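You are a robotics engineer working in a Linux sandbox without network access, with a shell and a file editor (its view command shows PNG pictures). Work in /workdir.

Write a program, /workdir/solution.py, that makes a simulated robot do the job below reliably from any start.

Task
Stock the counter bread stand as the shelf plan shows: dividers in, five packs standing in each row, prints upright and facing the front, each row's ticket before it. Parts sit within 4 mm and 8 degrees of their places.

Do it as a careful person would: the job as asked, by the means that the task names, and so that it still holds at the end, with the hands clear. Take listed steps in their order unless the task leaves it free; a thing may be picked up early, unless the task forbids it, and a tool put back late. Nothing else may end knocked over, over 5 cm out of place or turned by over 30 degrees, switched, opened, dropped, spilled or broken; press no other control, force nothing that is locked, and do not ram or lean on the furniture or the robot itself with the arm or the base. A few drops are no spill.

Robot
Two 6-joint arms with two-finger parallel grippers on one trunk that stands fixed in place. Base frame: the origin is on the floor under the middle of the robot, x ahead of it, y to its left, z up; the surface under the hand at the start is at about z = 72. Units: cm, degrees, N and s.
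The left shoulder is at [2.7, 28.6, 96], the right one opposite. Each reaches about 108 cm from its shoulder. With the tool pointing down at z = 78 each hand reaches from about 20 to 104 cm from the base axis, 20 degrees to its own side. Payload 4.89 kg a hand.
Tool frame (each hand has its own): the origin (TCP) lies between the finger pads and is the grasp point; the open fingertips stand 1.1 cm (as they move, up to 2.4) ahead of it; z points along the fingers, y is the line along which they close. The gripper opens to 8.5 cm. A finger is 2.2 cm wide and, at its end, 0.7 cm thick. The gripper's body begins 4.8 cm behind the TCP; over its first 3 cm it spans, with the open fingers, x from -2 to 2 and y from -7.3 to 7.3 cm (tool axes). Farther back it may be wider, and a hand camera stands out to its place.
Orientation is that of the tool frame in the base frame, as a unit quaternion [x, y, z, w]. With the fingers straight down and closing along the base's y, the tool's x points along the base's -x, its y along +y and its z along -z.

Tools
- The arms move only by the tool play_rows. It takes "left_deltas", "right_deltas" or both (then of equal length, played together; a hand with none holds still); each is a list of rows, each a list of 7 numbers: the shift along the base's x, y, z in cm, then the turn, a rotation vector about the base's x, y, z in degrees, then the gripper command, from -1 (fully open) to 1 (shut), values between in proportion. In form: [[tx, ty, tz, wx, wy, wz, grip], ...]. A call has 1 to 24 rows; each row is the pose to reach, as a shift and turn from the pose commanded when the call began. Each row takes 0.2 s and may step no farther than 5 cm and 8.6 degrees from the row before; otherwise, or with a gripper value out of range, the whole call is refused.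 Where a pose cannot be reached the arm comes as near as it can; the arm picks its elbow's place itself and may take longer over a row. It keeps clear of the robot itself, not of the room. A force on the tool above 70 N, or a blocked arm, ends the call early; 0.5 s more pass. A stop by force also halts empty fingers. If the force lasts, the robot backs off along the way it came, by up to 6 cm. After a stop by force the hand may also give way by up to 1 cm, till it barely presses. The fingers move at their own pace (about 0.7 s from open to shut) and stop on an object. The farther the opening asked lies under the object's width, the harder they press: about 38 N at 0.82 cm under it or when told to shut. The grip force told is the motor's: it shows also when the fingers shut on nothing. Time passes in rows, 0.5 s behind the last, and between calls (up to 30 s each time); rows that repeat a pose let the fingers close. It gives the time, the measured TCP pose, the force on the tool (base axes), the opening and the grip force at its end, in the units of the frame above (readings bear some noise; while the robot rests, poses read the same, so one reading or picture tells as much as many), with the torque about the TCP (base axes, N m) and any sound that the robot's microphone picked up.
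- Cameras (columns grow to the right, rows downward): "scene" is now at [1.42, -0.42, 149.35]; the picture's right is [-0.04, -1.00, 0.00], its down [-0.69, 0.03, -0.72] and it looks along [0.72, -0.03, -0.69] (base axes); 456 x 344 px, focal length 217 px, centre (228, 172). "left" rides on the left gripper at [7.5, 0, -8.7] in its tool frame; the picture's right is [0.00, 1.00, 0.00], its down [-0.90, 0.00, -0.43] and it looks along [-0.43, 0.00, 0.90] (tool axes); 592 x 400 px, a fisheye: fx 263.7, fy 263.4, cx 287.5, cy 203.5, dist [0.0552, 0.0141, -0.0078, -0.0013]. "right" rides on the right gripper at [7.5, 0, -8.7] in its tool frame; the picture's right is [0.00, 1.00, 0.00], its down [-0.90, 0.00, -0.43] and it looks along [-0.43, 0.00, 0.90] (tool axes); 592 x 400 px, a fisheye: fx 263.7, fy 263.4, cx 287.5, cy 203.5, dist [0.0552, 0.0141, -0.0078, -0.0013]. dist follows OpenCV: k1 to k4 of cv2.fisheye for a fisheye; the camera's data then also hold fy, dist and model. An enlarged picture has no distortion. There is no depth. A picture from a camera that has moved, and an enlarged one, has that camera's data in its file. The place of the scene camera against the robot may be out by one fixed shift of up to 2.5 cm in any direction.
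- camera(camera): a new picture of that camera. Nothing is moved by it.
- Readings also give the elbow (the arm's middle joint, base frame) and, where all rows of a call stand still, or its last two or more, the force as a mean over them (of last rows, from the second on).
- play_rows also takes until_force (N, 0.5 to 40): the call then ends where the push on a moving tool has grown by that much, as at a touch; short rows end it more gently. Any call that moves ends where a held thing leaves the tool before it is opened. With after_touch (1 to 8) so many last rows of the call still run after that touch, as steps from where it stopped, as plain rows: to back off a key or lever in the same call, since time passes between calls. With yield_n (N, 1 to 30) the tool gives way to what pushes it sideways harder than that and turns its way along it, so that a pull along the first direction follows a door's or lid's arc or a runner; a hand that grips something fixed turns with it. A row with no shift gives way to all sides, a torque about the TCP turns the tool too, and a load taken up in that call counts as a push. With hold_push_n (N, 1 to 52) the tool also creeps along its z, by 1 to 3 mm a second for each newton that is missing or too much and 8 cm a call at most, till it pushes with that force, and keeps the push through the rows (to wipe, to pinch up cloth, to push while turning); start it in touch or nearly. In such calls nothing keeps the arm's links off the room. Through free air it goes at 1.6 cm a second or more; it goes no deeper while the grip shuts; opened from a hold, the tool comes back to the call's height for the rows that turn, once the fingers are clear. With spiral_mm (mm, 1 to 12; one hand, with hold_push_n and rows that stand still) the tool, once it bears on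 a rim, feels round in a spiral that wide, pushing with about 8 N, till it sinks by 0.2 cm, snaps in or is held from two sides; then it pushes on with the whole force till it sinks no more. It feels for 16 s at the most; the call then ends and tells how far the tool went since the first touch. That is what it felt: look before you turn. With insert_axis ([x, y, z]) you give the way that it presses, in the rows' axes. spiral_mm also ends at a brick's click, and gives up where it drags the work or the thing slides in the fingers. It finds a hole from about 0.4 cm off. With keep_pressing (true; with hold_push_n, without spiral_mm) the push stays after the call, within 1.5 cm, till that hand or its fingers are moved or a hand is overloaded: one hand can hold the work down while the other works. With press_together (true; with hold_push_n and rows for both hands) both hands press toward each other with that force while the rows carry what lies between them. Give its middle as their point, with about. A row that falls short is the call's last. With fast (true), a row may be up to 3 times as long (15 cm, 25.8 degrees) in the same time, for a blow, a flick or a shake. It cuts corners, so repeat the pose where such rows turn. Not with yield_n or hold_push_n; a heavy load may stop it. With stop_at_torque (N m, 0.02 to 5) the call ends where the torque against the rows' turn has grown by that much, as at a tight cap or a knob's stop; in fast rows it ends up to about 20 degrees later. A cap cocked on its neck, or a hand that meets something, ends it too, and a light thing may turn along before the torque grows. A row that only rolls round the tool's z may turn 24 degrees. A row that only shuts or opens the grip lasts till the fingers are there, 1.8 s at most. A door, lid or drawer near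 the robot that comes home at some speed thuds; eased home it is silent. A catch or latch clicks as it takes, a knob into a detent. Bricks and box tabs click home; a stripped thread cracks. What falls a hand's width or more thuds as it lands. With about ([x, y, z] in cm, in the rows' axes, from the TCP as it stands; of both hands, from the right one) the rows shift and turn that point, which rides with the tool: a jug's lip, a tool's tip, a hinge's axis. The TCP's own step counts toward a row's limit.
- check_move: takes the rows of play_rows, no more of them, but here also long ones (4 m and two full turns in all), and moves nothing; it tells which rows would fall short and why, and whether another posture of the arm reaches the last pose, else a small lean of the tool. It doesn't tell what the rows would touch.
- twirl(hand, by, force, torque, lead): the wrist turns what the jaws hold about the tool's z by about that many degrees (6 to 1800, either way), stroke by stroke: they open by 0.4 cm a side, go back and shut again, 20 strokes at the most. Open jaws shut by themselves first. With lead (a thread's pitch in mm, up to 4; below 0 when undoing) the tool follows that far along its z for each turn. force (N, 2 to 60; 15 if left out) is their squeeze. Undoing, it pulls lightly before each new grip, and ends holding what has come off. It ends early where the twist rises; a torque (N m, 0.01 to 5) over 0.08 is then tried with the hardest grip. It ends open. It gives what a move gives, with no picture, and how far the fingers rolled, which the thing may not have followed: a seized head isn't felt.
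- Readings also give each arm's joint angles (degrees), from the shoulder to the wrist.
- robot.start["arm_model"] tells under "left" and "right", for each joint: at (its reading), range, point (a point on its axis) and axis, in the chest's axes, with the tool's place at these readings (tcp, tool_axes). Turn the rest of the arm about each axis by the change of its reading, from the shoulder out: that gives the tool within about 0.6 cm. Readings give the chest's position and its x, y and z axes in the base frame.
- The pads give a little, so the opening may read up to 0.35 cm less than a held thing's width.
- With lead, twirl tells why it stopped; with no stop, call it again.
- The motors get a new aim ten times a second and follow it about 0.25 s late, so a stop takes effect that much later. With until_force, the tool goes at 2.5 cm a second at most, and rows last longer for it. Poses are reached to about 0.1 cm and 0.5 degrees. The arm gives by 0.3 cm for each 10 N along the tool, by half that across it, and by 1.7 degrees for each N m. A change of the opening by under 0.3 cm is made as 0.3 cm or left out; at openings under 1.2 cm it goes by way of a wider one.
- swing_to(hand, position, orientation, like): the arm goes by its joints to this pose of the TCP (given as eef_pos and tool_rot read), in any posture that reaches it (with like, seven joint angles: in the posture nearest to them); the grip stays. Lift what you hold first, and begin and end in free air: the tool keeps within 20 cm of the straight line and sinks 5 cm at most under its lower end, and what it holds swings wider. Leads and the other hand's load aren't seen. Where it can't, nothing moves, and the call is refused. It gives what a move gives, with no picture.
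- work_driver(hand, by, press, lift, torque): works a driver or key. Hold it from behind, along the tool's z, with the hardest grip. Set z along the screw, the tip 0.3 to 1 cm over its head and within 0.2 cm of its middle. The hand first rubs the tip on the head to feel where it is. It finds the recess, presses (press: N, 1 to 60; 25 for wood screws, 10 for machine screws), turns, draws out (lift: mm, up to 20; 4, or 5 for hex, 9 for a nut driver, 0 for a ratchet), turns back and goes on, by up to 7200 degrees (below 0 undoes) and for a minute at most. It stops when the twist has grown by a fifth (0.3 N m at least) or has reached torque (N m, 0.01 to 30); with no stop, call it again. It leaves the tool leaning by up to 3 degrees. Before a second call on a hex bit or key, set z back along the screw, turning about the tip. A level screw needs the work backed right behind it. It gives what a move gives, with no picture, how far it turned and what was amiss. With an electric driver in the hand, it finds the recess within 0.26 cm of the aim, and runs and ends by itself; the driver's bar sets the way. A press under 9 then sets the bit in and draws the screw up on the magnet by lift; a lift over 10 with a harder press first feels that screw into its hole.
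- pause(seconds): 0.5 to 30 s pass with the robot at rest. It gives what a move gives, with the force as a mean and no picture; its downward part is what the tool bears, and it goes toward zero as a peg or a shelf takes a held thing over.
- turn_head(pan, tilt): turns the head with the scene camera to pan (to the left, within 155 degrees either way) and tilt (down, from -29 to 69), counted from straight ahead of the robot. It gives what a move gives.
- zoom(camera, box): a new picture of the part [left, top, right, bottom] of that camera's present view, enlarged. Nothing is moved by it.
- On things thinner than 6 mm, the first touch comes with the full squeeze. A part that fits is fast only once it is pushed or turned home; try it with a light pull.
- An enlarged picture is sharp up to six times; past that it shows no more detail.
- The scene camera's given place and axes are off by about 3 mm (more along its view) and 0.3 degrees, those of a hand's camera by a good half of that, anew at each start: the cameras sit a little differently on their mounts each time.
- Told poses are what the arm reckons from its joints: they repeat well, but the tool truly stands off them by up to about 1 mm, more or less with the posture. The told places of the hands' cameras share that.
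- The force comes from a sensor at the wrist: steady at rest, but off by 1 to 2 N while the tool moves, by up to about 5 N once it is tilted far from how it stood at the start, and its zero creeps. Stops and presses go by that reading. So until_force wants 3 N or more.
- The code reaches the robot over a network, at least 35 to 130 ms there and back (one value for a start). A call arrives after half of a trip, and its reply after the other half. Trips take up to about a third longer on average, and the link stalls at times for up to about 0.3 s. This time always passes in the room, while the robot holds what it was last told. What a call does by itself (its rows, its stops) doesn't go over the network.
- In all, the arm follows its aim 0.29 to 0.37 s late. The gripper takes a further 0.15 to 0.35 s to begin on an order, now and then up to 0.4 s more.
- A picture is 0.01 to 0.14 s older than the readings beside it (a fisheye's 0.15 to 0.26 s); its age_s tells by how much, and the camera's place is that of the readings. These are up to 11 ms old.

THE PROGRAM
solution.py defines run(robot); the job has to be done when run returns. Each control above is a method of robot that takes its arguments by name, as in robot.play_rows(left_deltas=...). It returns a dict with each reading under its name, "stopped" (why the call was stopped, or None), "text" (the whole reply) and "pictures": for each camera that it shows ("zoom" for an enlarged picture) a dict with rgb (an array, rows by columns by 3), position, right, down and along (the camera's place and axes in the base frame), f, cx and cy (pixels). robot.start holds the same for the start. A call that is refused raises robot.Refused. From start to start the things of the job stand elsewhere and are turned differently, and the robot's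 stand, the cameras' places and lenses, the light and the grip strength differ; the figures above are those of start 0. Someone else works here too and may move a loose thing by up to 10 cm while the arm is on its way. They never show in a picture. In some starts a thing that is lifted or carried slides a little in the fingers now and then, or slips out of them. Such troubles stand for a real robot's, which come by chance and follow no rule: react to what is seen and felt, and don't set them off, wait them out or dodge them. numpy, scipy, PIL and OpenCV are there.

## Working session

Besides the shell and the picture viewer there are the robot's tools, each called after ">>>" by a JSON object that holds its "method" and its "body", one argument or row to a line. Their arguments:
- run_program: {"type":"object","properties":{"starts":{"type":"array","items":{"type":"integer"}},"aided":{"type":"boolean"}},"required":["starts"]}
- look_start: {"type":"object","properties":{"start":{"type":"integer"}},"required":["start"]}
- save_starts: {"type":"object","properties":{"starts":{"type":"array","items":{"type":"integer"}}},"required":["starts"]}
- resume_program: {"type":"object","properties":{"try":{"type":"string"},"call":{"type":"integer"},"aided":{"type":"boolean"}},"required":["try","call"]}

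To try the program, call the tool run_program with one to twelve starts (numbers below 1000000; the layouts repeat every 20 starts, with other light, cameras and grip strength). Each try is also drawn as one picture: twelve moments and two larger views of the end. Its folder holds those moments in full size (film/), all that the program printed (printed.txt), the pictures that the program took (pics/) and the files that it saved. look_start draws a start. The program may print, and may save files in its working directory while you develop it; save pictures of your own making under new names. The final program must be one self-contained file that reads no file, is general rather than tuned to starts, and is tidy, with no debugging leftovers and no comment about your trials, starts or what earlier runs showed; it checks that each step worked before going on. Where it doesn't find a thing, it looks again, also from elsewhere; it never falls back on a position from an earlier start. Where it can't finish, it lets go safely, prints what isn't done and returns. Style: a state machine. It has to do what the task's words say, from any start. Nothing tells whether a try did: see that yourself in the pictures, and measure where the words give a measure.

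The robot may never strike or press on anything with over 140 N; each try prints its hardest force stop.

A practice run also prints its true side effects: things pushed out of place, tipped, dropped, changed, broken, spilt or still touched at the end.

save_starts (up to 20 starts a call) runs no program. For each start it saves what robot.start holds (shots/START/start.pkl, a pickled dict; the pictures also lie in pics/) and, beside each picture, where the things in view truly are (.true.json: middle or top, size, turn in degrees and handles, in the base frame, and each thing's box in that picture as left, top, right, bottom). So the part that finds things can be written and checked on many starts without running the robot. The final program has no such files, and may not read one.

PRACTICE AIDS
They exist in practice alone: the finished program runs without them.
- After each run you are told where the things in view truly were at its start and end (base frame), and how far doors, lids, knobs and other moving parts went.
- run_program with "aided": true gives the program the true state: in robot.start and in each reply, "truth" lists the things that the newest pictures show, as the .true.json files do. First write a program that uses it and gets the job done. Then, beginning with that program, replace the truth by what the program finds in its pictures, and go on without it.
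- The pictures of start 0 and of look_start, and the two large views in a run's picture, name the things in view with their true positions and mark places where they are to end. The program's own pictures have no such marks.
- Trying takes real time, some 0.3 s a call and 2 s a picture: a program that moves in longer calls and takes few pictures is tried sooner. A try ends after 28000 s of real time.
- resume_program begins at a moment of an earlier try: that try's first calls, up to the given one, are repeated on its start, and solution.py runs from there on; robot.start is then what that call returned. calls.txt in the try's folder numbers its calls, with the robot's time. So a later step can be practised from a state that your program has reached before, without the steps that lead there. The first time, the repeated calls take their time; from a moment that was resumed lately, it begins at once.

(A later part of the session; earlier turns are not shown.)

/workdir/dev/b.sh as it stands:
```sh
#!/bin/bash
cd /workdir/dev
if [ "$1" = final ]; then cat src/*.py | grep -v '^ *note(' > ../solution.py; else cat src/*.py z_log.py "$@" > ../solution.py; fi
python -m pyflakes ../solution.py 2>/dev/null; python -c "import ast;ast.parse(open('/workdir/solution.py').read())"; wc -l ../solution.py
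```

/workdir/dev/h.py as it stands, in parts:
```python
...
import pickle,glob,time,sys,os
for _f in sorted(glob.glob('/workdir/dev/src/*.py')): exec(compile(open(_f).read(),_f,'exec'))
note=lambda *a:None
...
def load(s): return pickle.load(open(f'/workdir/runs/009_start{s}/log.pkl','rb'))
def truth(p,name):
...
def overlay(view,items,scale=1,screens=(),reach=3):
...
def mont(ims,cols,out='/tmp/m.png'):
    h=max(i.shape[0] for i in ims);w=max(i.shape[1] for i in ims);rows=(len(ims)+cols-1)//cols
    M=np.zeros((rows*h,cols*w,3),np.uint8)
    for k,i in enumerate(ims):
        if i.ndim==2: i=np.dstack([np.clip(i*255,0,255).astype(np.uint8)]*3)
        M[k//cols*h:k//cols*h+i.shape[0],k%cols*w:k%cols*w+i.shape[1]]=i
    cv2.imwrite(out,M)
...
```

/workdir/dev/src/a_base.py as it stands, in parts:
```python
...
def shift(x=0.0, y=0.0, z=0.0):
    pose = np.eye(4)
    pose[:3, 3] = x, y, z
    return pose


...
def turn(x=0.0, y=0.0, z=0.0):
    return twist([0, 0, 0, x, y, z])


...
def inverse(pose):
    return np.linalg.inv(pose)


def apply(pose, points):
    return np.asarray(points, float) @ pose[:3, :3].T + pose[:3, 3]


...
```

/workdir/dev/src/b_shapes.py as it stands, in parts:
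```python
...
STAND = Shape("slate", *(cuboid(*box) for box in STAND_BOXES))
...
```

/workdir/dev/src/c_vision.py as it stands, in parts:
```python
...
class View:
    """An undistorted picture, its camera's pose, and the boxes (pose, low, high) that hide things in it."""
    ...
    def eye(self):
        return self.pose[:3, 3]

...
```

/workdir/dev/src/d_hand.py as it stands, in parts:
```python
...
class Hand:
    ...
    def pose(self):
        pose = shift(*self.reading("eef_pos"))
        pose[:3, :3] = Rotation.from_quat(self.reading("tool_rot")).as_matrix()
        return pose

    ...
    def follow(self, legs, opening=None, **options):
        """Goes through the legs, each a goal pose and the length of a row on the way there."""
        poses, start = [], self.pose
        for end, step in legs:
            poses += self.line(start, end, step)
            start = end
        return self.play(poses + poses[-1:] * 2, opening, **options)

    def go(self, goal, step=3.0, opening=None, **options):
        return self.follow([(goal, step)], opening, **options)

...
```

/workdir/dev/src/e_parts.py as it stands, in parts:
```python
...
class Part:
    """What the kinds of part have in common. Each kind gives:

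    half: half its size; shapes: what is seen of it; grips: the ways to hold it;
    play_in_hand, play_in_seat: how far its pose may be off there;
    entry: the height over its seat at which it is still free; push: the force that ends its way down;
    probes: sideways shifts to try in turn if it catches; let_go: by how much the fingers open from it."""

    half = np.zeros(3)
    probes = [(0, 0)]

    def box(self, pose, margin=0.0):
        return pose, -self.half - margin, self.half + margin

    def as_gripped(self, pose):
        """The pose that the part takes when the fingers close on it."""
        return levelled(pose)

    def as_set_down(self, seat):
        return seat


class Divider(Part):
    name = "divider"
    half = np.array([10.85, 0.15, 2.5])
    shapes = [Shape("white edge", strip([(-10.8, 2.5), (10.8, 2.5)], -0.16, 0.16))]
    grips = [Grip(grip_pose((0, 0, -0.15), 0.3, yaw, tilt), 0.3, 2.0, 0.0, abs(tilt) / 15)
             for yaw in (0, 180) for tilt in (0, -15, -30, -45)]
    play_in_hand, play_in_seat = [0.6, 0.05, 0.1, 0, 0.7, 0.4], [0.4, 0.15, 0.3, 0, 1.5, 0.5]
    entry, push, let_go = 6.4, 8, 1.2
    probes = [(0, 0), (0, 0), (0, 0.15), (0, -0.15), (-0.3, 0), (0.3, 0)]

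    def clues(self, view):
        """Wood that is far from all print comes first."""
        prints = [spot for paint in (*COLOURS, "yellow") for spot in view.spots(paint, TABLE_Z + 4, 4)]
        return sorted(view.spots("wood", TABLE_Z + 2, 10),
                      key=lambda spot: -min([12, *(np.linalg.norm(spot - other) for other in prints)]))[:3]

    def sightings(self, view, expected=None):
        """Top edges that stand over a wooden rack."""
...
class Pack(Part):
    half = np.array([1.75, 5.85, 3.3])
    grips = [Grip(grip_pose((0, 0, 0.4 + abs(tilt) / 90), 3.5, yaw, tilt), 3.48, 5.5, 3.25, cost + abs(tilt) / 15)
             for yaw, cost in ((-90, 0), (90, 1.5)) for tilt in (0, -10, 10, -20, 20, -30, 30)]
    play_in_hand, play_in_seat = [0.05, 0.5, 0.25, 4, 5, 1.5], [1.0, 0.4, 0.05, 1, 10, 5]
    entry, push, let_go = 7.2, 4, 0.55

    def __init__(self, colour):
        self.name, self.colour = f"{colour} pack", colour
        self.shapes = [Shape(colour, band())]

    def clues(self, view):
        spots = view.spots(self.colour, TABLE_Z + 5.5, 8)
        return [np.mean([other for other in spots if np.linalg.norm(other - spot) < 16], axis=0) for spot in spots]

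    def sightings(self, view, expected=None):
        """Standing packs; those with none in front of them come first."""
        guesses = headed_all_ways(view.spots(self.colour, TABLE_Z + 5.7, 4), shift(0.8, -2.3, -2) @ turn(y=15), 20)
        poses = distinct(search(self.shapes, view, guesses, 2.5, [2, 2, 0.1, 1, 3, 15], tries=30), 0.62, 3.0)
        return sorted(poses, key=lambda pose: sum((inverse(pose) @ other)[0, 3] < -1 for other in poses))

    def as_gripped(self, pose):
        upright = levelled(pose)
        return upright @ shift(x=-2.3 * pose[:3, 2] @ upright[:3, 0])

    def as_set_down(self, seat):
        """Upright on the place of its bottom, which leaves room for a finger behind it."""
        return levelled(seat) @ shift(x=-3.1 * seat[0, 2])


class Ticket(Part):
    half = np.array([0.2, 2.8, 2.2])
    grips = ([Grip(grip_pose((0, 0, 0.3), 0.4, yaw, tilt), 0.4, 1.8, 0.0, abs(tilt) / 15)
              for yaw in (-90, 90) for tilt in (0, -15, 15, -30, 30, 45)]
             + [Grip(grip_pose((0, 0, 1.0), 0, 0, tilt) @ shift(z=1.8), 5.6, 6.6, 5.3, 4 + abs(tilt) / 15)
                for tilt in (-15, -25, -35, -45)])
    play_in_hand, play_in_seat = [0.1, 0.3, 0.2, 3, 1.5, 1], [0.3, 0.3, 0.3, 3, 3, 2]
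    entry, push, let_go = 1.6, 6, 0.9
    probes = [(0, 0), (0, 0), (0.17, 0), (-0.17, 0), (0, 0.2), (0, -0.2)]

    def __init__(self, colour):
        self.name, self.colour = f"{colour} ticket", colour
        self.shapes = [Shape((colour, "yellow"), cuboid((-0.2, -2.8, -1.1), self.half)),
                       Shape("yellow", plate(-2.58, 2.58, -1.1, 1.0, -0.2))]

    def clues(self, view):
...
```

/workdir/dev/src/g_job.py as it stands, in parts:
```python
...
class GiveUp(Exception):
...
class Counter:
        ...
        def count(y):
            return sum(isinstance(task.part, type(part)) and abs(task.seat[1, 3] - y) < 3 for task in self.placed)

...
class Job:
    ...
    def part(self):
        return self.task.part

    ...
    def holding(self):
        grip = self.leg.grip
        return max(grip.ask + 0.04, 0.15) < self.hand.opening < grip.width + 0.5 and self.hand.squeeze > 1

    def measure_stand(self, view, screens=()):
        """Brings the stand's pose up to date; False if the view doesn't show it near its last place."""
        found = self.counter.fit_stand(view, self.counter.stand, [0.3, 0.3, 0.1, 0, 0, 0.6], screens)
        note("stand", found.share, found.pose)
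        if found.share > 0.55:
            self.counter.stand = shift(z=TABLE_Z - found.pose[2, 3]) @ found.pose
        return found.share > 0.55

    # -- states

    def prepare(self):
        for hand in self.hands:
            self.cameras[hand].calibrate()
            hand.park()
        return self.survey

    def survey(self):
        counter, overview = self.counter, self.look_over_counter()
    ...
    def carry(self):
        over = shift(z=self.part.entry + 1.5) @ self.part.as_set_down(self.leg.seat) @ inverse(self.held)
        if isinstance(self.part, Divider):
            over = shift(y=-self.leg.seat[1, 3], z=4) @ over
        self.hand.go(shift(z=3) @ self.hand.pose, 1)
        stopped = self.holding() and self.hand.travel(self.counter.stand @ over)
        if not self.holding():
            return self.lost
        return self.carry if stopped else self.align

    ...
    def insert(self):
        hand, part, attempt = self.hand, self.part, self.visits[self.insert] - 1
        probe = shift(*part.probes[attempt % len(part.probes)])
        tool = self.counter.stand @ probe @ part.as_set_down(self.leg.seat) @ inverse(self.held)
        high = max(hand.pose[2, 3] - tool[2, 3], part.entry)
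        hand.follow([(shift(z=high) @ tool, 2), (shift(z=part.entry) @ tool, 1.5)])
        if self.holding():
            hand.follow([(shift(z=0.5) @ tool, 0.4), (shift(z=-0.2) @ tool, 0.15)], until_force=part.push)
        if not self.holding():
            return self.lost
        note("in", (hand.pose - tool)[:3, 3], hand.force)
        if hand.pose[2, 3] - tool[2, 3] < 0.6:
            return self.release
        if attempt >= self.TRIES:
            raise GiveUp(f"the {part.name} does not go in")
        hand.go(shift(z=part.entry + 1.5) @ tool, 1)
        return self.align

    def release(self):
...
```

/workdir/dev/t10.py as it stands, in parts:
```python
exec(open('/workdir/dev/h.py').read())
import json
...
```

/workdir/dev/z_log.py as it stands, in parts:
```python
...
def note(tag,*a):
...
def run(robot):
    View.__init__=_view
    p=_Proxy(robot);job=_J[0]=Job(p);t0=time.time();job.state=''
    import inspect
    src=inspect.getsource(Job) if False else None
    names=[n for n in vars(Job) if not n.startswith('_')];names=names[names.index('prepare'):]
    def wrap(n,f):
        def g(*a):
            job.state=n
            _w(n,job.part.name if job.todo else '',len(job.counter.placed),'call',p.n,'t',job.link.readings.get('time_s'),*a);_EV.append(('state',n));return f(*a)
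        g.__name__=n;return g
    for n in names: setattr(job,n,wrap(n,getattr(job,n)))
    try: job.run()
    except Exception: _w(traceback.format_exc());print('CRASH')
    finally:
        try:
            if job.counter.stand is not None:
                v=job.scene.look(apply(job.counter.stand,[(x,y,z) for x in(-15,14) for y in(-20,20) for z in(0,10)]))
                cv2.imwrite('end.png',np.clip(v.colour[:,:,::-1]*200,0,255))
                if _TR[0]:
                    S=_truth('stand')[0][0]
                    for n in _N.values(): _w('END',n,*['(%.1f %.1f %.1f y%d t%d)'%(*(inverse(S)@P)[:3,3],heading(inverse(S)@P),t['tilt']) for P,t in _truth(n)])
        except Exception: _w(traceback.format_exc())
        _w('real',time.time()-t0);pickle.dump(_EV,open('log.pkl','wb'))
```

```bash
cd /workdir/runs && grep -h -i 'div' 008_start7/*.txt 004_start12/printed.txt 007*/*.txt 2>/dev/null | cut -c1-260 | head -30; cat ../dev/lib0.py | head -60
```

```text
div grip 0.28 15.8 [-0.4, -0.2, 0.6]
div in [ 0.   0.  -0.4] [0.0, -0.2, 0.2] [] (array([70.8, -8.8, 72. ]), -3.0)
div rel [] (array([70.8, -8.8, 72. ]), -3.0)
div grip 0.28 16.3 [-0.1, -0.3, 0.5]
div in [ 0.04 -0.01  0.15] [0.1, -0.5, 2.1] [(1.8, -6.3, 4.9, 0.0, 90)] (array([70.8, -8.8, 72. ]), -3.0)
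div rel [(1.8, -6.3, 4.9, 0.0, 90)] (array([70.8, -8.8, 72. ]), -3.0)
import numpy as np, pickle, time
from scipy.spatial.transform import Rotation as Rot
def Rz(a): return Rot.from_euler('z',a,degrees=True).as_matrix()
def Ry(a): return Rot.from_euler('y',a,degrees=True).as_matrix()
def Rx(a): return Rot.from_euler('x',a,degrees=True).as_matrix()
DOWN=np.diag([-1.,1,-1])
class H:
    def __init__(s,robot,side,log):
        s.r=robot;s.side=side;s.log=log;s.last=robot.start;s.sync();s.g=1-2*min(8.5,s.last[side+'_opening'])/8.5
        if s.last[side+'_grasp_force']>5: s.g=min(1,s.g+0.1)
    def sync(s):
        s.p=np.array(s.last[s.side+'_eef_pos']);s.R=Rot.from_quat(s.last[s.side+'_tool_rot']).as_matrix()
    def get(s,k): return s.last[s.side+'_'+k]
    def move(s,p=None,R=None,w=None,step=4,ang=8,hold=0,tag='',**kw):
        p=s.p if p is None else np.array(p,float);R=s.R if R is None else R
        if w is not None: s.g=float(np.clip(1-2*w/8.5,-1,1))
        d=p-s.p;rv=Rot.from_matrix(R@s.R.T).as_rotvec(degrees=True)
        n=int(max(1,np.ceil(np.linalg.norm(d)/step),np.ceil(np.linalg.norm(rv)/ang)))
        fr=[(i+1)/n for i in range(n)]+[1]*hold;done=0
        while fr:
            c,fr=fr[:24],fr[24:]
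            rows=[[*map(float,d*(f-done)),*map(float,rv*(f-done)),s.g] for f in c];done=c[-1]
            t=time.time()
            s.last=s.r.play_rows(**{s.side+'_deltas':rows},**kw)
            if s.last['stopped']: break
        s.p,s.R=p,R
        e=np.array(s.get('eef_pos'))-p
        if s.last['stopped'] or np.linalg.norm(e)>1: s.sync()
        if tag or s.last['stopped'] or np.linalg.norm(e)>0.3: print(tag,s.side[0],s.get('eef_pos'),'err',e.round(2),'F',s.get('wrist_force'),'o',s.get('opening'),'gf',s.get('grasp_force'),(s.last['stopped'] or '')[:18]+(s.last['stopped'] or '')[30:60])
        return s.last
    def cam_to(s,cpos,target,right):
        a=np.array(target,float)-cpos;a/=np.linalg.norm(a)
        r=np.array(right,float);r-=a*(r@a);r/=np.linalg.norm(r);d=np.cross(a,r)
        C=np.array([[0,1,0],[-.9027,0,-.4303],[-.4303,0,.9027]]).T
        R=np.array([r,d,a]).T@C.T
        R=Rot.from_matrix(R).as_matrix()
        s.move(np.array(cpos)-R@[7.5,0,-8.7],R)
    def pic(s,tag,box=None,cam=None):
        cam=cam or s.side
        r=s.r.camera(camera=cam) if box is None else s.r.zoom(camera=cam,box=[int(b) for b in box])
        p=dict(list(r['pictures'].values())[0]);p['tag']=tag;p['truth']=r.get('truth');p['tcp']=s.get('eef_pos');p['q']=s.get('tool_rot')
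        s.log.append(p);return p
def packR(th,lean): return Rz(th)@Ry(lean)   # columns: n, a, up
def toolR(P,sgn,tilt=0):
    z=-P[:,2];x=sgn*P[:,1]
    T=np.array([x,np.cross(z,x),z]).T
    return T@Ry(tilt)
def tr(r,name,k=None):
    t=[t for t in r.get('truth') or [] if name in t['name']]
    return t if k is None else t[k]
def show(r,name):
    print('   TRUTH',[(t['centre'],t['yaw'],t['tilt']) for t in tr(r,name)])
_o=None
def P_(*a):
    global _o
    _o=_o or open('res.txt','w');print(*a,file=_o,flush=True)
def rel(r,name,S=None):
    s=tr(r,'stand',0);Rs=Rz(s['yaw']+90);c=np.array(s['centre'][:2]+[72])
    return [(*(Rs.T@(np.array(t['centre'])-c)).round(1).tolist(),t['yaw']-s['yaw'],90-t['tilt']) for t in tr(r,name) if np.all(np.abs(Rs.T@(np.array(t['centre'])-c))[:2]<[14,19])]
WIDE=[118,33,458,373];NEAR=[178,110,398,330]
```

```bash
cd /workdir/dev && cat >> h.py <<'E'
class Run:
    def __init__(s,name):
        s.ev=pickle.load(open(glob.glob(f'/workdir/runs/{name}/log.pkl')[0],'rb'));s.v=[e for e in s.ev if e[0]=='view'];s.calls={e[1]:e[3] for e in s.ev if e[0]=='call'}
    def view(s,i):
        _,p,w,c,scr,tr,tool,stand,state=s.v[i];p=dict(p,rgb=cv2.imdecode(p['rgb'],1)[:,:,::-1])
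        v=View(p,w,c,scr);v.truth={'truth':tr};v.tool=tool;v.stand=stand;v.state=state;return v
    def notes(s,i):
        k=[j for j,e in enumerate(s.ev) if e is s.v[i]][0];o=[]
        for e in s.ev[k+1:]:
            if e[0]=='view': break
            if e[0]=='note': o.append(e[1:])
        return o
E
cat > v.py <<'E'
exec(open('/workdir/dev/h.py').read())
R=Run(sys.argv[1]);sc=float(sys.argv[2]);ims=[]
for i in map(int,sys.argv[3:]):
    v=R.view(i);it=[]
    for tag,a in R.notes(i):
        if tag=='stand': it.append((STAND,a[1]))
        if tag=='part':
            n=a[0].split();P=Divider() if n[0]=='divider' else {'pack':Pack,'ticket':Ticket}[n[1]](n[0]);it+=[(s,a[2]) for s in P.shapes]
    im=overlay(v,it if not os.environ.get('RAW') else [],sc);cv2.putText(im,f'{i} {v.state}',(5,20),0,.6,(255,0,255),2);ims.append(im)
mont(ims,min(len(ims),int(os.environ.get('C',3))))
E
python v.py 011_start7 1.3 6 7
```

```text
(no output)
```

View /tmp/m.png

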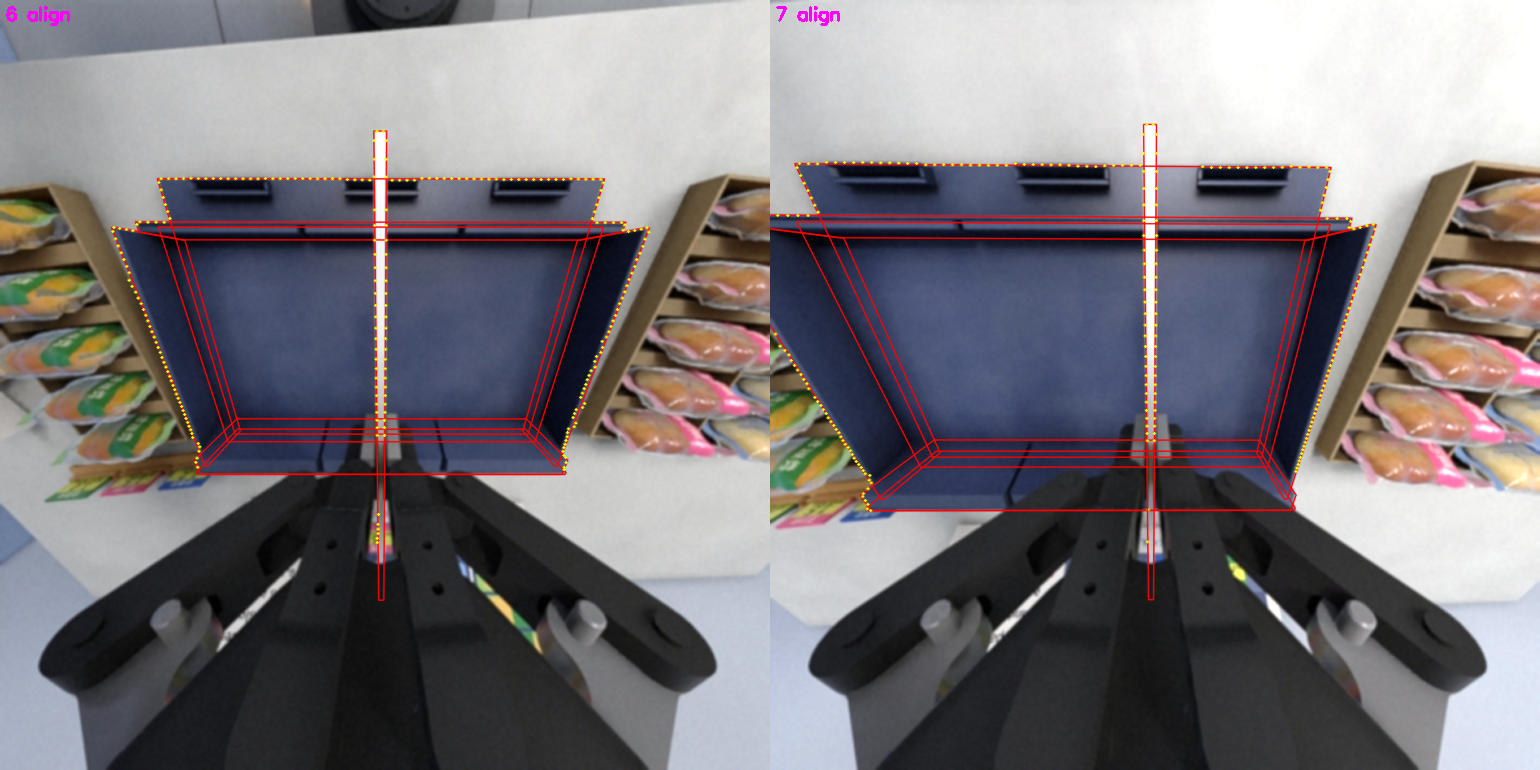

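```bash
cd /workdir/dev && cat > c.py <<'E'
exec(open('/workdir/dev/h.py').read())
R=Run(sys.argv[1]);name=sys.argv[2];side=sys.argv[3]
for n in range(int(sys.argv[4]),int(sys.argv[5])+1):
    c=R.calls.get(n)
    if not c or 'truth' not in c or side+'_eef_pos' not in c: continue
    st=truth(c,'stand')
    if not st: print(n,'no stand');continue
    S=st[0]
    print(n,c['time_s'],apply(inverse(S),c[side+'_eef_pos']),'F',c[side+'_wrist_force'],'T',c[side+'_ft_torque'],'o',c[side+'_opening'],c[side+'_grasp_force'],*[(apply(inverse(S),t['centre']).round(1).tolist(),t['yaw'],t['tilt'],t['foot_top_z']) for t in c['truth'] if name in t['name'] and np.linalg.norm(np.array(t['centre'])-c[side+'_eef_pos'])<float(os.environ.get('D',20))],(c['stopped'] or '')[:int(os.environ.get('S',20))])
E
S=300 python c.py 011_start7 divider right 33 41; python c.py 011_start12 divider right 31 48; python - <<'E'
import json
print([t for t in json.load(open('/workdir/shots/7/pics/000_scene.true.json')) if 'divider' in str(t)][:1])
E
cat ../runs/011_start7/calls.txt | sed -n 34,38p | cut -c1-400
```

```text
33 55.4 [ 1.79  0.02 19.  ] F [-0.1, -0.5, -0.4] T [0.06, -0.03, -0.01] o 0.28 15.8 ([1.8, -0.0, 16.8], -93.0, 0, [86.3, 91.3]) 
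35 58.6 [ 1.69  6.22 13.55] F [-0.2, 0.1, -0.1] T [-0.02, -0.03, 0.0] o 0.28 16.2 ([1.7, 6.2, 11.3], -93.0, 1, [80.7, 85.9]) 
36 62.6 [1.83 6.28 8.06] F [2.3, 0.4, 0.6] T [0.06, -0.12, 0.03] o 0.28 16.3 ([1.9, 6.2, 5.9], -93.0, 3, [74.8, 81.0]) stopped in row 17 (right hand): the force on the tool changed by as much as was asked; the commanded pose now lies on the row's line, as far along as the tool got
37 65.2 [ 1.45  6.14 15.01] F [-0.2, -0.7, -0.7] T [0.08, -0.03, -0.01] o 0.28 16.1 ([1.5, 6.2, 12.8], -93.0, 4, [81.6, 88.0]) 
39 67.1 [ 1.82  6.22 13.54] F [-0.1, -0.5, 0.3] T [0.05, -0.02, 0.0] o 0.28 15.8 ([1.9, 6.2, 11.4], -93.0, 3, [80.3, 86.5]) 
40 71.2 [1.82 6.24 8.01] F [-0.2, -0.4, 1.3] T [0.05, -0.04, 0.0] o 0.28 16.5 ([1.9, 6.2, 5.8], -93.0, 4, [74.6, 81.0]) stopped in row 17 (right hand): the force on the tool changed by as much as was asked; the commanded pose now lies on the row's line, as far along as the tool got
41 74.0 [ 1.7   6.26 14.94] F [-0.5, -0.7, -0.4] T [0.1, -0.08, 0.0] o 0.28 16.5 ([1.7, 6.2, 12.8], -93.0, 4, [81.6, 88.0]) 
31 48.2 [ 1.79  0.04 18.96] F [0.1, -0.2, -0.2] T [0.02, 0.0, 0.01] o 0.29 31.7 ([1.7, 0.1, 16.8], -90.0, 0, [86.2, 91.3]) 
33 51.1 [ 1.64  6.2  13.58] F [-0.1, 0.6, 0.2] T [-0.08, -0.03, 0.01] o 0.29 31.8 ([1.6, 6.2, 11.4], -90.0, 0, [80.8, 85.9]) 
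34 54.7 [1.67 6.2  8.46] F [0.0, 1.4, -0.4] T [-0.05, 0.0, 0.11] o 0.32 32.0 ([1.6, 6.3, 6.3], -90.0, 3, [75.3, 81.3]) stopped in row 16 (r
35 57.2 [ 1.6   6.07 15.1 ] F [0.3, 0.5, -1.2] T [-0.07, 0.04, -0.01] o 0.29 31.2 ([1.6, 6.1, 12.9], -90.0, 2, [82.0, 87.9]) 
37 59.0 [ 1.72  6.18 13.55] F [0.0, 0.7, -0.2] T [-0.09, 0.0, 0.0] o 0.29 31.8 ([1.7, 6.2, 11.4], -90.0, 2, [80.4, 86.3]) 
38 62.9 [1.8  6.21 8.08] F [2.9, 0.7, 0.2] T [-0.11, -0.01, 0.01] o 0.29 31.2 ([1.7, 6.3, 5.9], -90.0, 3, [74.8, 81.0]) stopped in row 17 (r
39 65.3 [ 1.59  6.19 15.  ] F [0.4, 0.4, -0.5] T [-0.07, 0.06, 0.0] o 0.29 31.5 ([1.5, 6.2, 12.8], -90.0, 3, [81.7, 88.0]) 
41 67.0 [ 1.78  6.32 13.53] F [0.1, 0.6, 0.2] T [-0.11, 0.02, 0.0] o 0.29 31.1 ([1.7, 6.4, 11.4], -90.0, 3, [80.2, 86.5]) 
42 71.0 [1.85 6.26 7.98] F [1.1, 0.6, 1.4] T [-0.05, 0.13, -0.01] o 0.29 31.9 ([1.8, 6.3, 5.8], -90.0, 4, [74.6, 81.0]) stopped in row 17 (r
43 73.7 [ 1.6   6.34 15.01] F [0.0, 0.5, -0.5] T [-0.06, 0.01, -0.01] o 0.29 31.8 ([1.5, 6.4, 12.8], -90.0, 4, [81.7, 88.0]) 
45 75.3 [ 1.79  6.07 13.5 ] F [-0.1, 1.0, 0.0] T [-0.15, -0.01, 0.01] o 0.29 31.8 ([1.7, 6.1, 11.3], -90.0, 3, [80.2, 86.5]) 
46 79.2 [1.75 6.12 8.16] F [-1.4, 0.8, 7.3] T [-0.11, 0.32, 0.16] o 0.32 31.8 ([1.7, 6.2, 6.0], -89.0, 6, [74.4, 81.6]) stopped in row 17 (r
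47 81.7 [ 1.71  5.9  15.02] F [-0.1, 0.4, -0.4] T [-0.04, -0.03, -0.02] o 0.29 31.7 ([1.7, 5.9, 12.9], -91.0, 5, [81.4, 88.4]) 
[]
34 55.5 s zoom
35 58.6 s play_rows
36 62.6 s play_rows
37 65.2 s play_rows
38 65.3 s zoom
```

```bash
cd /workdir/dev && ls ../runs/011_start7/film; python c.py 011_start7 divider right 42 70 | grep stopped;  python c.py 011_start12 divider right 48 70 | grep stopped; python - <<'E'
exec(open('/workdir/dev/h.py').read())
L=pickle.load(open('/workdir/runs/004_start12/log.pkl','rb'))
print([(i,p['tag']) for i,p in enumerate(L)])
L=pickle.load(open('/workdir/runs/008_start7/log.pkl','rb'))
print([(i,p['tag']) for i,p in enumerate(L)][:12])
E
```

```text
00_0s.png
01_12s.png
02_17s.png
03_31s.png
04_43s.png
05_55s.png
06_71s.png
07_89s.png
08_105s.png
09_113s.png
10_130s.png
11_136s.png
44 80.1 [1.8  6.36 7.94] F [-0.2, -1.2, 0.5] T [0.06, -0.13, -0.01] o 0.28 15.8 ([1.8, 6.3, 5.8], -93.0, 4, [74.5, 81.1]) stopped in row 17 (r
48 88.9 [1.8  6.15 8.14] F [-0.7, 0.3, 0.2] T [0.11, -0.07, 0.1] o 0.32 16.1 ([1.8, 6.2, 6.0], -93.0, 6, [74.4, 81.6]) stopped in row 17 (r
52 97.5 [1.61 6.25 7.99] F [1.4, -0.4, 0.4] T [0.04, -0.05, 0.02] o 0.28 16.0 ([1.7, 6.3, 5.9], -93.0, 5, [74.4, 81.4]) stopped in row 18 (r
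56 104.6 [ 2.01  6.29 11.5 ] F [-3.0, 0.3, -0.9] T [-0.04, 0.18, 0.0] o 0.28 16.1 ([2.1, 6.3, 9.4], -93.0, 5, [77.9, 84.9]) stopped in row 7 (ri
60 112.7 [1.81 6.26 7.92] F [-1.2, -0.4, 1.7] T [0.02, 0.14, 0.0] o 0.28 16.0 ([1.9, 6.2, 5.8], -93.0, 4, [74.7, 81.0]) stopped in row 17 (r
64 121.6 [1.83 6.24 7.93] F [-0.4, 0.3, 0.1] T [0.05, -0.1, 0.08] o 0.32 15.7 ([1.9, 6.2, 5.8], -93.0, 4, [74.7, 81.0]) stopped in row 17 (r
68 130.3 [1.77 6.42 8.04] F [0.0, -0.5, 1.3] T [0.02, 0.15, -0.1] o 0.32 16.0 ([1.8, 6.4, 6.0], -94.0, 6, [74.4, 81.6]) stopped in row 17 (r
50 87.4 [1.52 6.21 8.13] F [-0.6, 0.4, 1.1] T [-0.02, -0.12, 0.03] o 0.29 31.8 ([1.5, 6.3, 6.0], -90.0, 6, [74.4, 81.6]) stopped in row 17 (r
54 94.1 [ 1.94  6.22 10.64] F [-3.6, 0.5, 0.2] T [-0.07, 0.05, 0.01] o 0.29 32.1 ([1.9, 6.3, 8.5], -90.0, 6, [77.0, 84.0]) stopped in row 10 (r
58 101.9 [1.75 6.23 7.9 ] F [-1.1, 0.5, 1.5] T [-0.11, -0.16, 0.01] o 0.29 31.4 ([1.8, 6.3, 5.8], -90.0, 5, [74.4, 81.2]) stopped in row 18 (r
62 110.4 [1.79 6.26 7.86] F [-0.3, 0.7, 0.3] T [-0.06, -0.08, 0.03] o 0.29 31.9 ([1.7, 6.3, 5.7], -90.0, 5, [74.4, 81.1]) stopped in row 18 (r
66 119.1 [1.78 6.29 7.84] F [0.7, 0.6, -0.1] T [-0.07, 0.02, 0.02] o 0.29 31.9 ([1.8, 6.3, 5.7], -90.0, 5, [74.4, 81.1]) stopped in row 18 (r
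[(0, 'top'), (1, 'top330'), (2, 'frontslot'), (3, 'frontslot110'), (4, 'holder130'), (5, 'backslot'), (6, 'backslot130'), (7, 'front'), (8, 'front260'), (9, 'side'), (10, 'side330'), (11, 'carton'), (12, 'carton330'), (13, 'carton150'), (14, 'div'), (15, 'div330'), (16, 'tick'), (17, 'tick280'), (18, 'cartonL'), (19, 'cartonL330'), (20, 'cartonLside'), (21, 'cartonLside330')]
[(0, 'div_hover'), (1, 'div_over'), (2, 'div_over2'), (3, 'div_done'), (4, 'div_hover'), (5, 'div_over'), (6, 'div_over2'), (7, 'div_done'), (8, 'pk_hover'), (9, 'pk_grip'), (10, 'pk_over'), (11, 'pk_done')]
```

View /workdir/runs/011_start7/film.png

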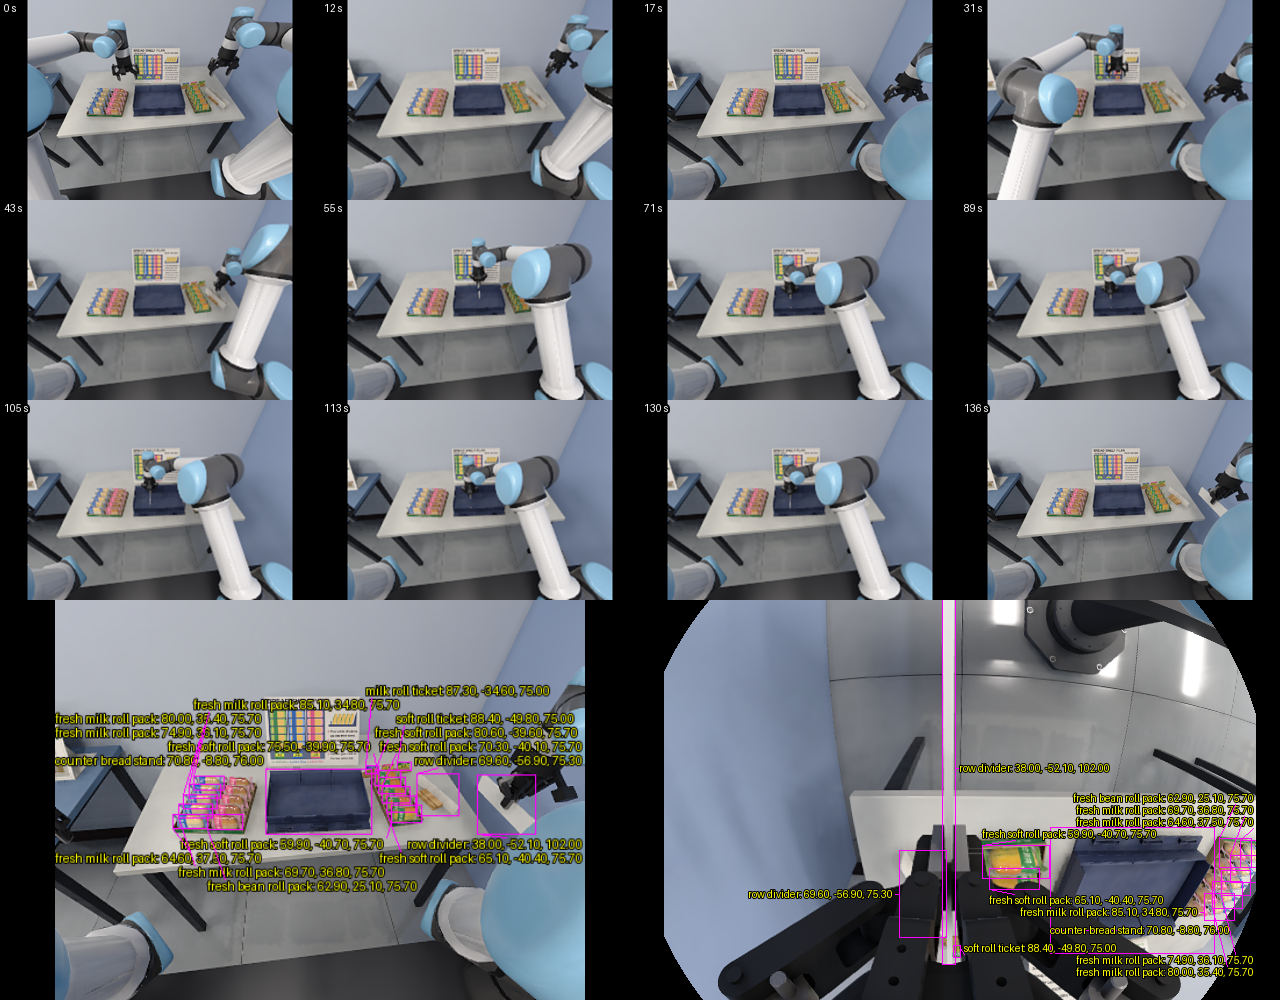

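```bash
cd /workdir/dev && python - <<'E'
exec(open('/workdir/dev/h.py').read())
L=pickle.load(open('/workdir/runs/004_start12/log.pkl','rb'))
g=lambda p:(255*(p['rgb'][:,:,::-1]/255.)**.55).astype(np.uint8)
mont([g(L[i]) for i in (2,3,5,6,7,8)],3)
E
```

```text
(no output)
```

View /tmp/m.png

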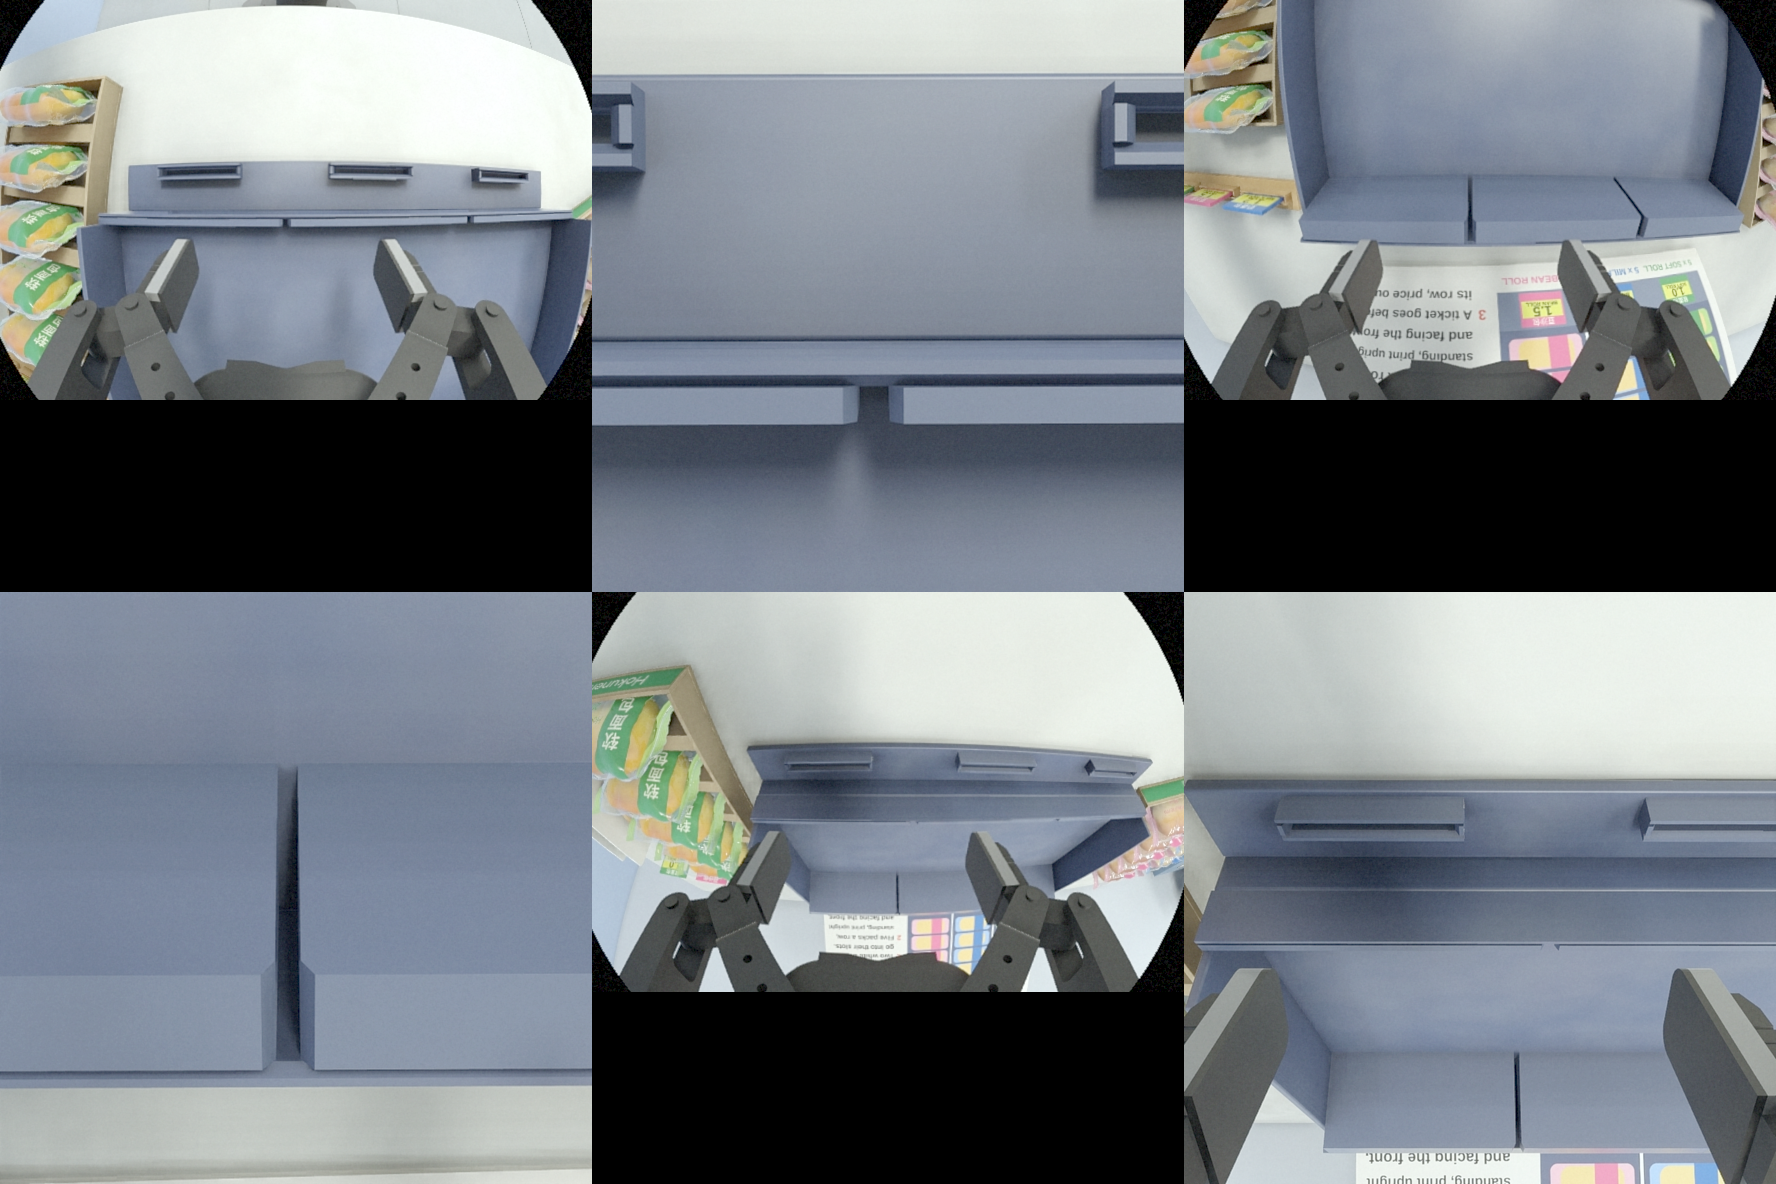

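```bash
cd /workdir/dev && python - <<'E'
import re
def sub(f,a,b):
    s=open(f).read();assert s.count(a)==1,(f,a,s.count(a));open(f,'w').write(s.replace(a,b))
e='src/e_parts.py';g='src/g_job.py'
sub(e,'''class Divider(Part):
''','''def nose_down(angle, back, up):
    """A divider tipped forward about its lower back corner, and shifted."""
    return shift(10.85 + back, 0, up - 2.5) @ turn(y=-angle) @ shift(-10.85, 0, 2.5)


class Divider(Part):
''')
sub(e,'''    entry, push, let_go = 6.4, 8, 1.2
    probes = [(0, 0), (0, 0), (0, 0.15), (0, -0.15), (-0.3, 0), (0.3, 0)]
''','''    entry, push, let_go = nose_down(4, -0.7, 7), 10, 1.2
    way_down = [(nose_down(10, 0, 4.3), 0.15), (nose_down(0, 0, 0.4), 0.2), (shift(z=-0.2), 0.15)]
    probes = [(0, 0), (0, 0), (0, 0.2), (0, -0.2)]
''')
sub(e,'''    probes = [(0, 0)]
''','''    way_down = [(shift(z=0.5), 0.4), (shift(z=-0.2), 0.15)]
    probes = [(0, 0)]
''')
sub(e,'entry, push, let_go = 7.2,','entry, push, let_go = shift(z=7.2),')
sub(e,'entry, push, let_go = 1.6,','entry, push, let_go = shift(z=1.6),')
sub(g,'over = shift(z=self.part.entry + 1.5) @','over = shift(z=self.part.entry[2, 3] + 1.5) @')
sub(g,'''        tool = self.counter.stand @ probe @ part.as_set_down(self.leg.seat) @ inverse(self.held)
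        high = max(hand.pose[2, 3] - tool[2, 3], part.entry)
        hand.follow([(shift(z=high) @ tool, 2), (shift(z=part.entry) @ tool, 1.5)])
        if self.holding():
            hand.follow([(shift(z=0.5) @ tool, 0.4), (shift(z=-0.2) @ tool, 0.15)], until_force=part.push)
        if not self.holding():
            return self.lost
        note("in", (hand.pose - tool)[:3, 3], hand.force)
        if hand.pose[2, 3] - tool[2, 3] < 0.6:
            return self.release
        if attempt >= self.TRIES:
            raise GiveUp(f"the {part.name} does not go in")
        hand.go(shift(z=part.entry + 1.5) @ tool, 1)
        return self.align
''','''        entry = self.tool_for(probe @ part.entry)
        stopped = hand.follow([(shift(z=max((hand.pose - entry)[2, 3], 0)) @ entry, 2), (entry, 1.5)])
        if not stopped and isinstance(part, Divider):
            probe = self.feel_back_wall(probe)
        if not stopped and probe is not None:
            hand.follow([(self.tool_for(probe @ pose), step) for pose, step in part.way_down], until_force=part.push)
        if not self.holding():
            return self.lost
        note("in", (hand.pose - self.tool_for(np.eye(4)))[:3, 3], hand.force)
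        if (hand.pose - self.tool_for(np.eye(4)))[2, 3] < 0.6:
            return self.release
        if attempt >= self.TRIES:
            raise GiveUp(f"the {part.name} does not go in")
        hand.go(shift(z=(entry - hand.pose)[2, 3] + 1.5) @ hand.pose, 1)
        return self.align
''')
sub(g,'''    # -- states
''','''    def tool_for(self, offset):
        """The tool's pose that has the held part this far off its seat, in the stand's axes."""
        seat = self.part.as_set_down(self.leg.seat)
        place = shift(*seat[:3, 3])
        return self.counter.stand @ place @ offset @ inverse(place) @ seat @ inverse(self.held)

    def feel_back_wall(self, probe):
        """Lowers a divider into the back slot and backs it up to the wall; gives the shift that this calls for."""
        hand, low = self.hand, self.tool_for(probe @ nose_down(4, 0, 4.3))
        back = self.counter.stand[:3, 0]
        if hand.go(shift(*(-0.7 * back)) @ low, 0.3, until_force=4):
            return None
        hand.follow([(shift(*(-0.4 * back)) @ low, 0.1), (shift(*(0.7 * back)) @ low, 0.055)], until_force=3)
        note("wall", (hand.pose - low)[:3, 3] @ back, hand.force)
        return shift(x=(hand.pose - low)[:3, 3] @ back - 0.06) @ probe

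    # -- states
''')
E
cat > ed.py <<'E'
def sub(f,a,b):
    import glob
    f=glob.glob('/workdir/dev/src/'+f+'_*.py')[0] if len(f)==1 else f
    s=open(f).read();assert s.count(a)==1,(f,a,s.count(a));open(f,'w').write(s.replace(a,b))
E
sed -i "s/np.clip(v.colour\[:,:,::-1\]\*200,0,255))/np.clip(v.colour[:,:,::-1]*200,0,255).astype(np.uint8))/" z_log.py; ./b.sh
```

```text
1253 ../solution.py
```

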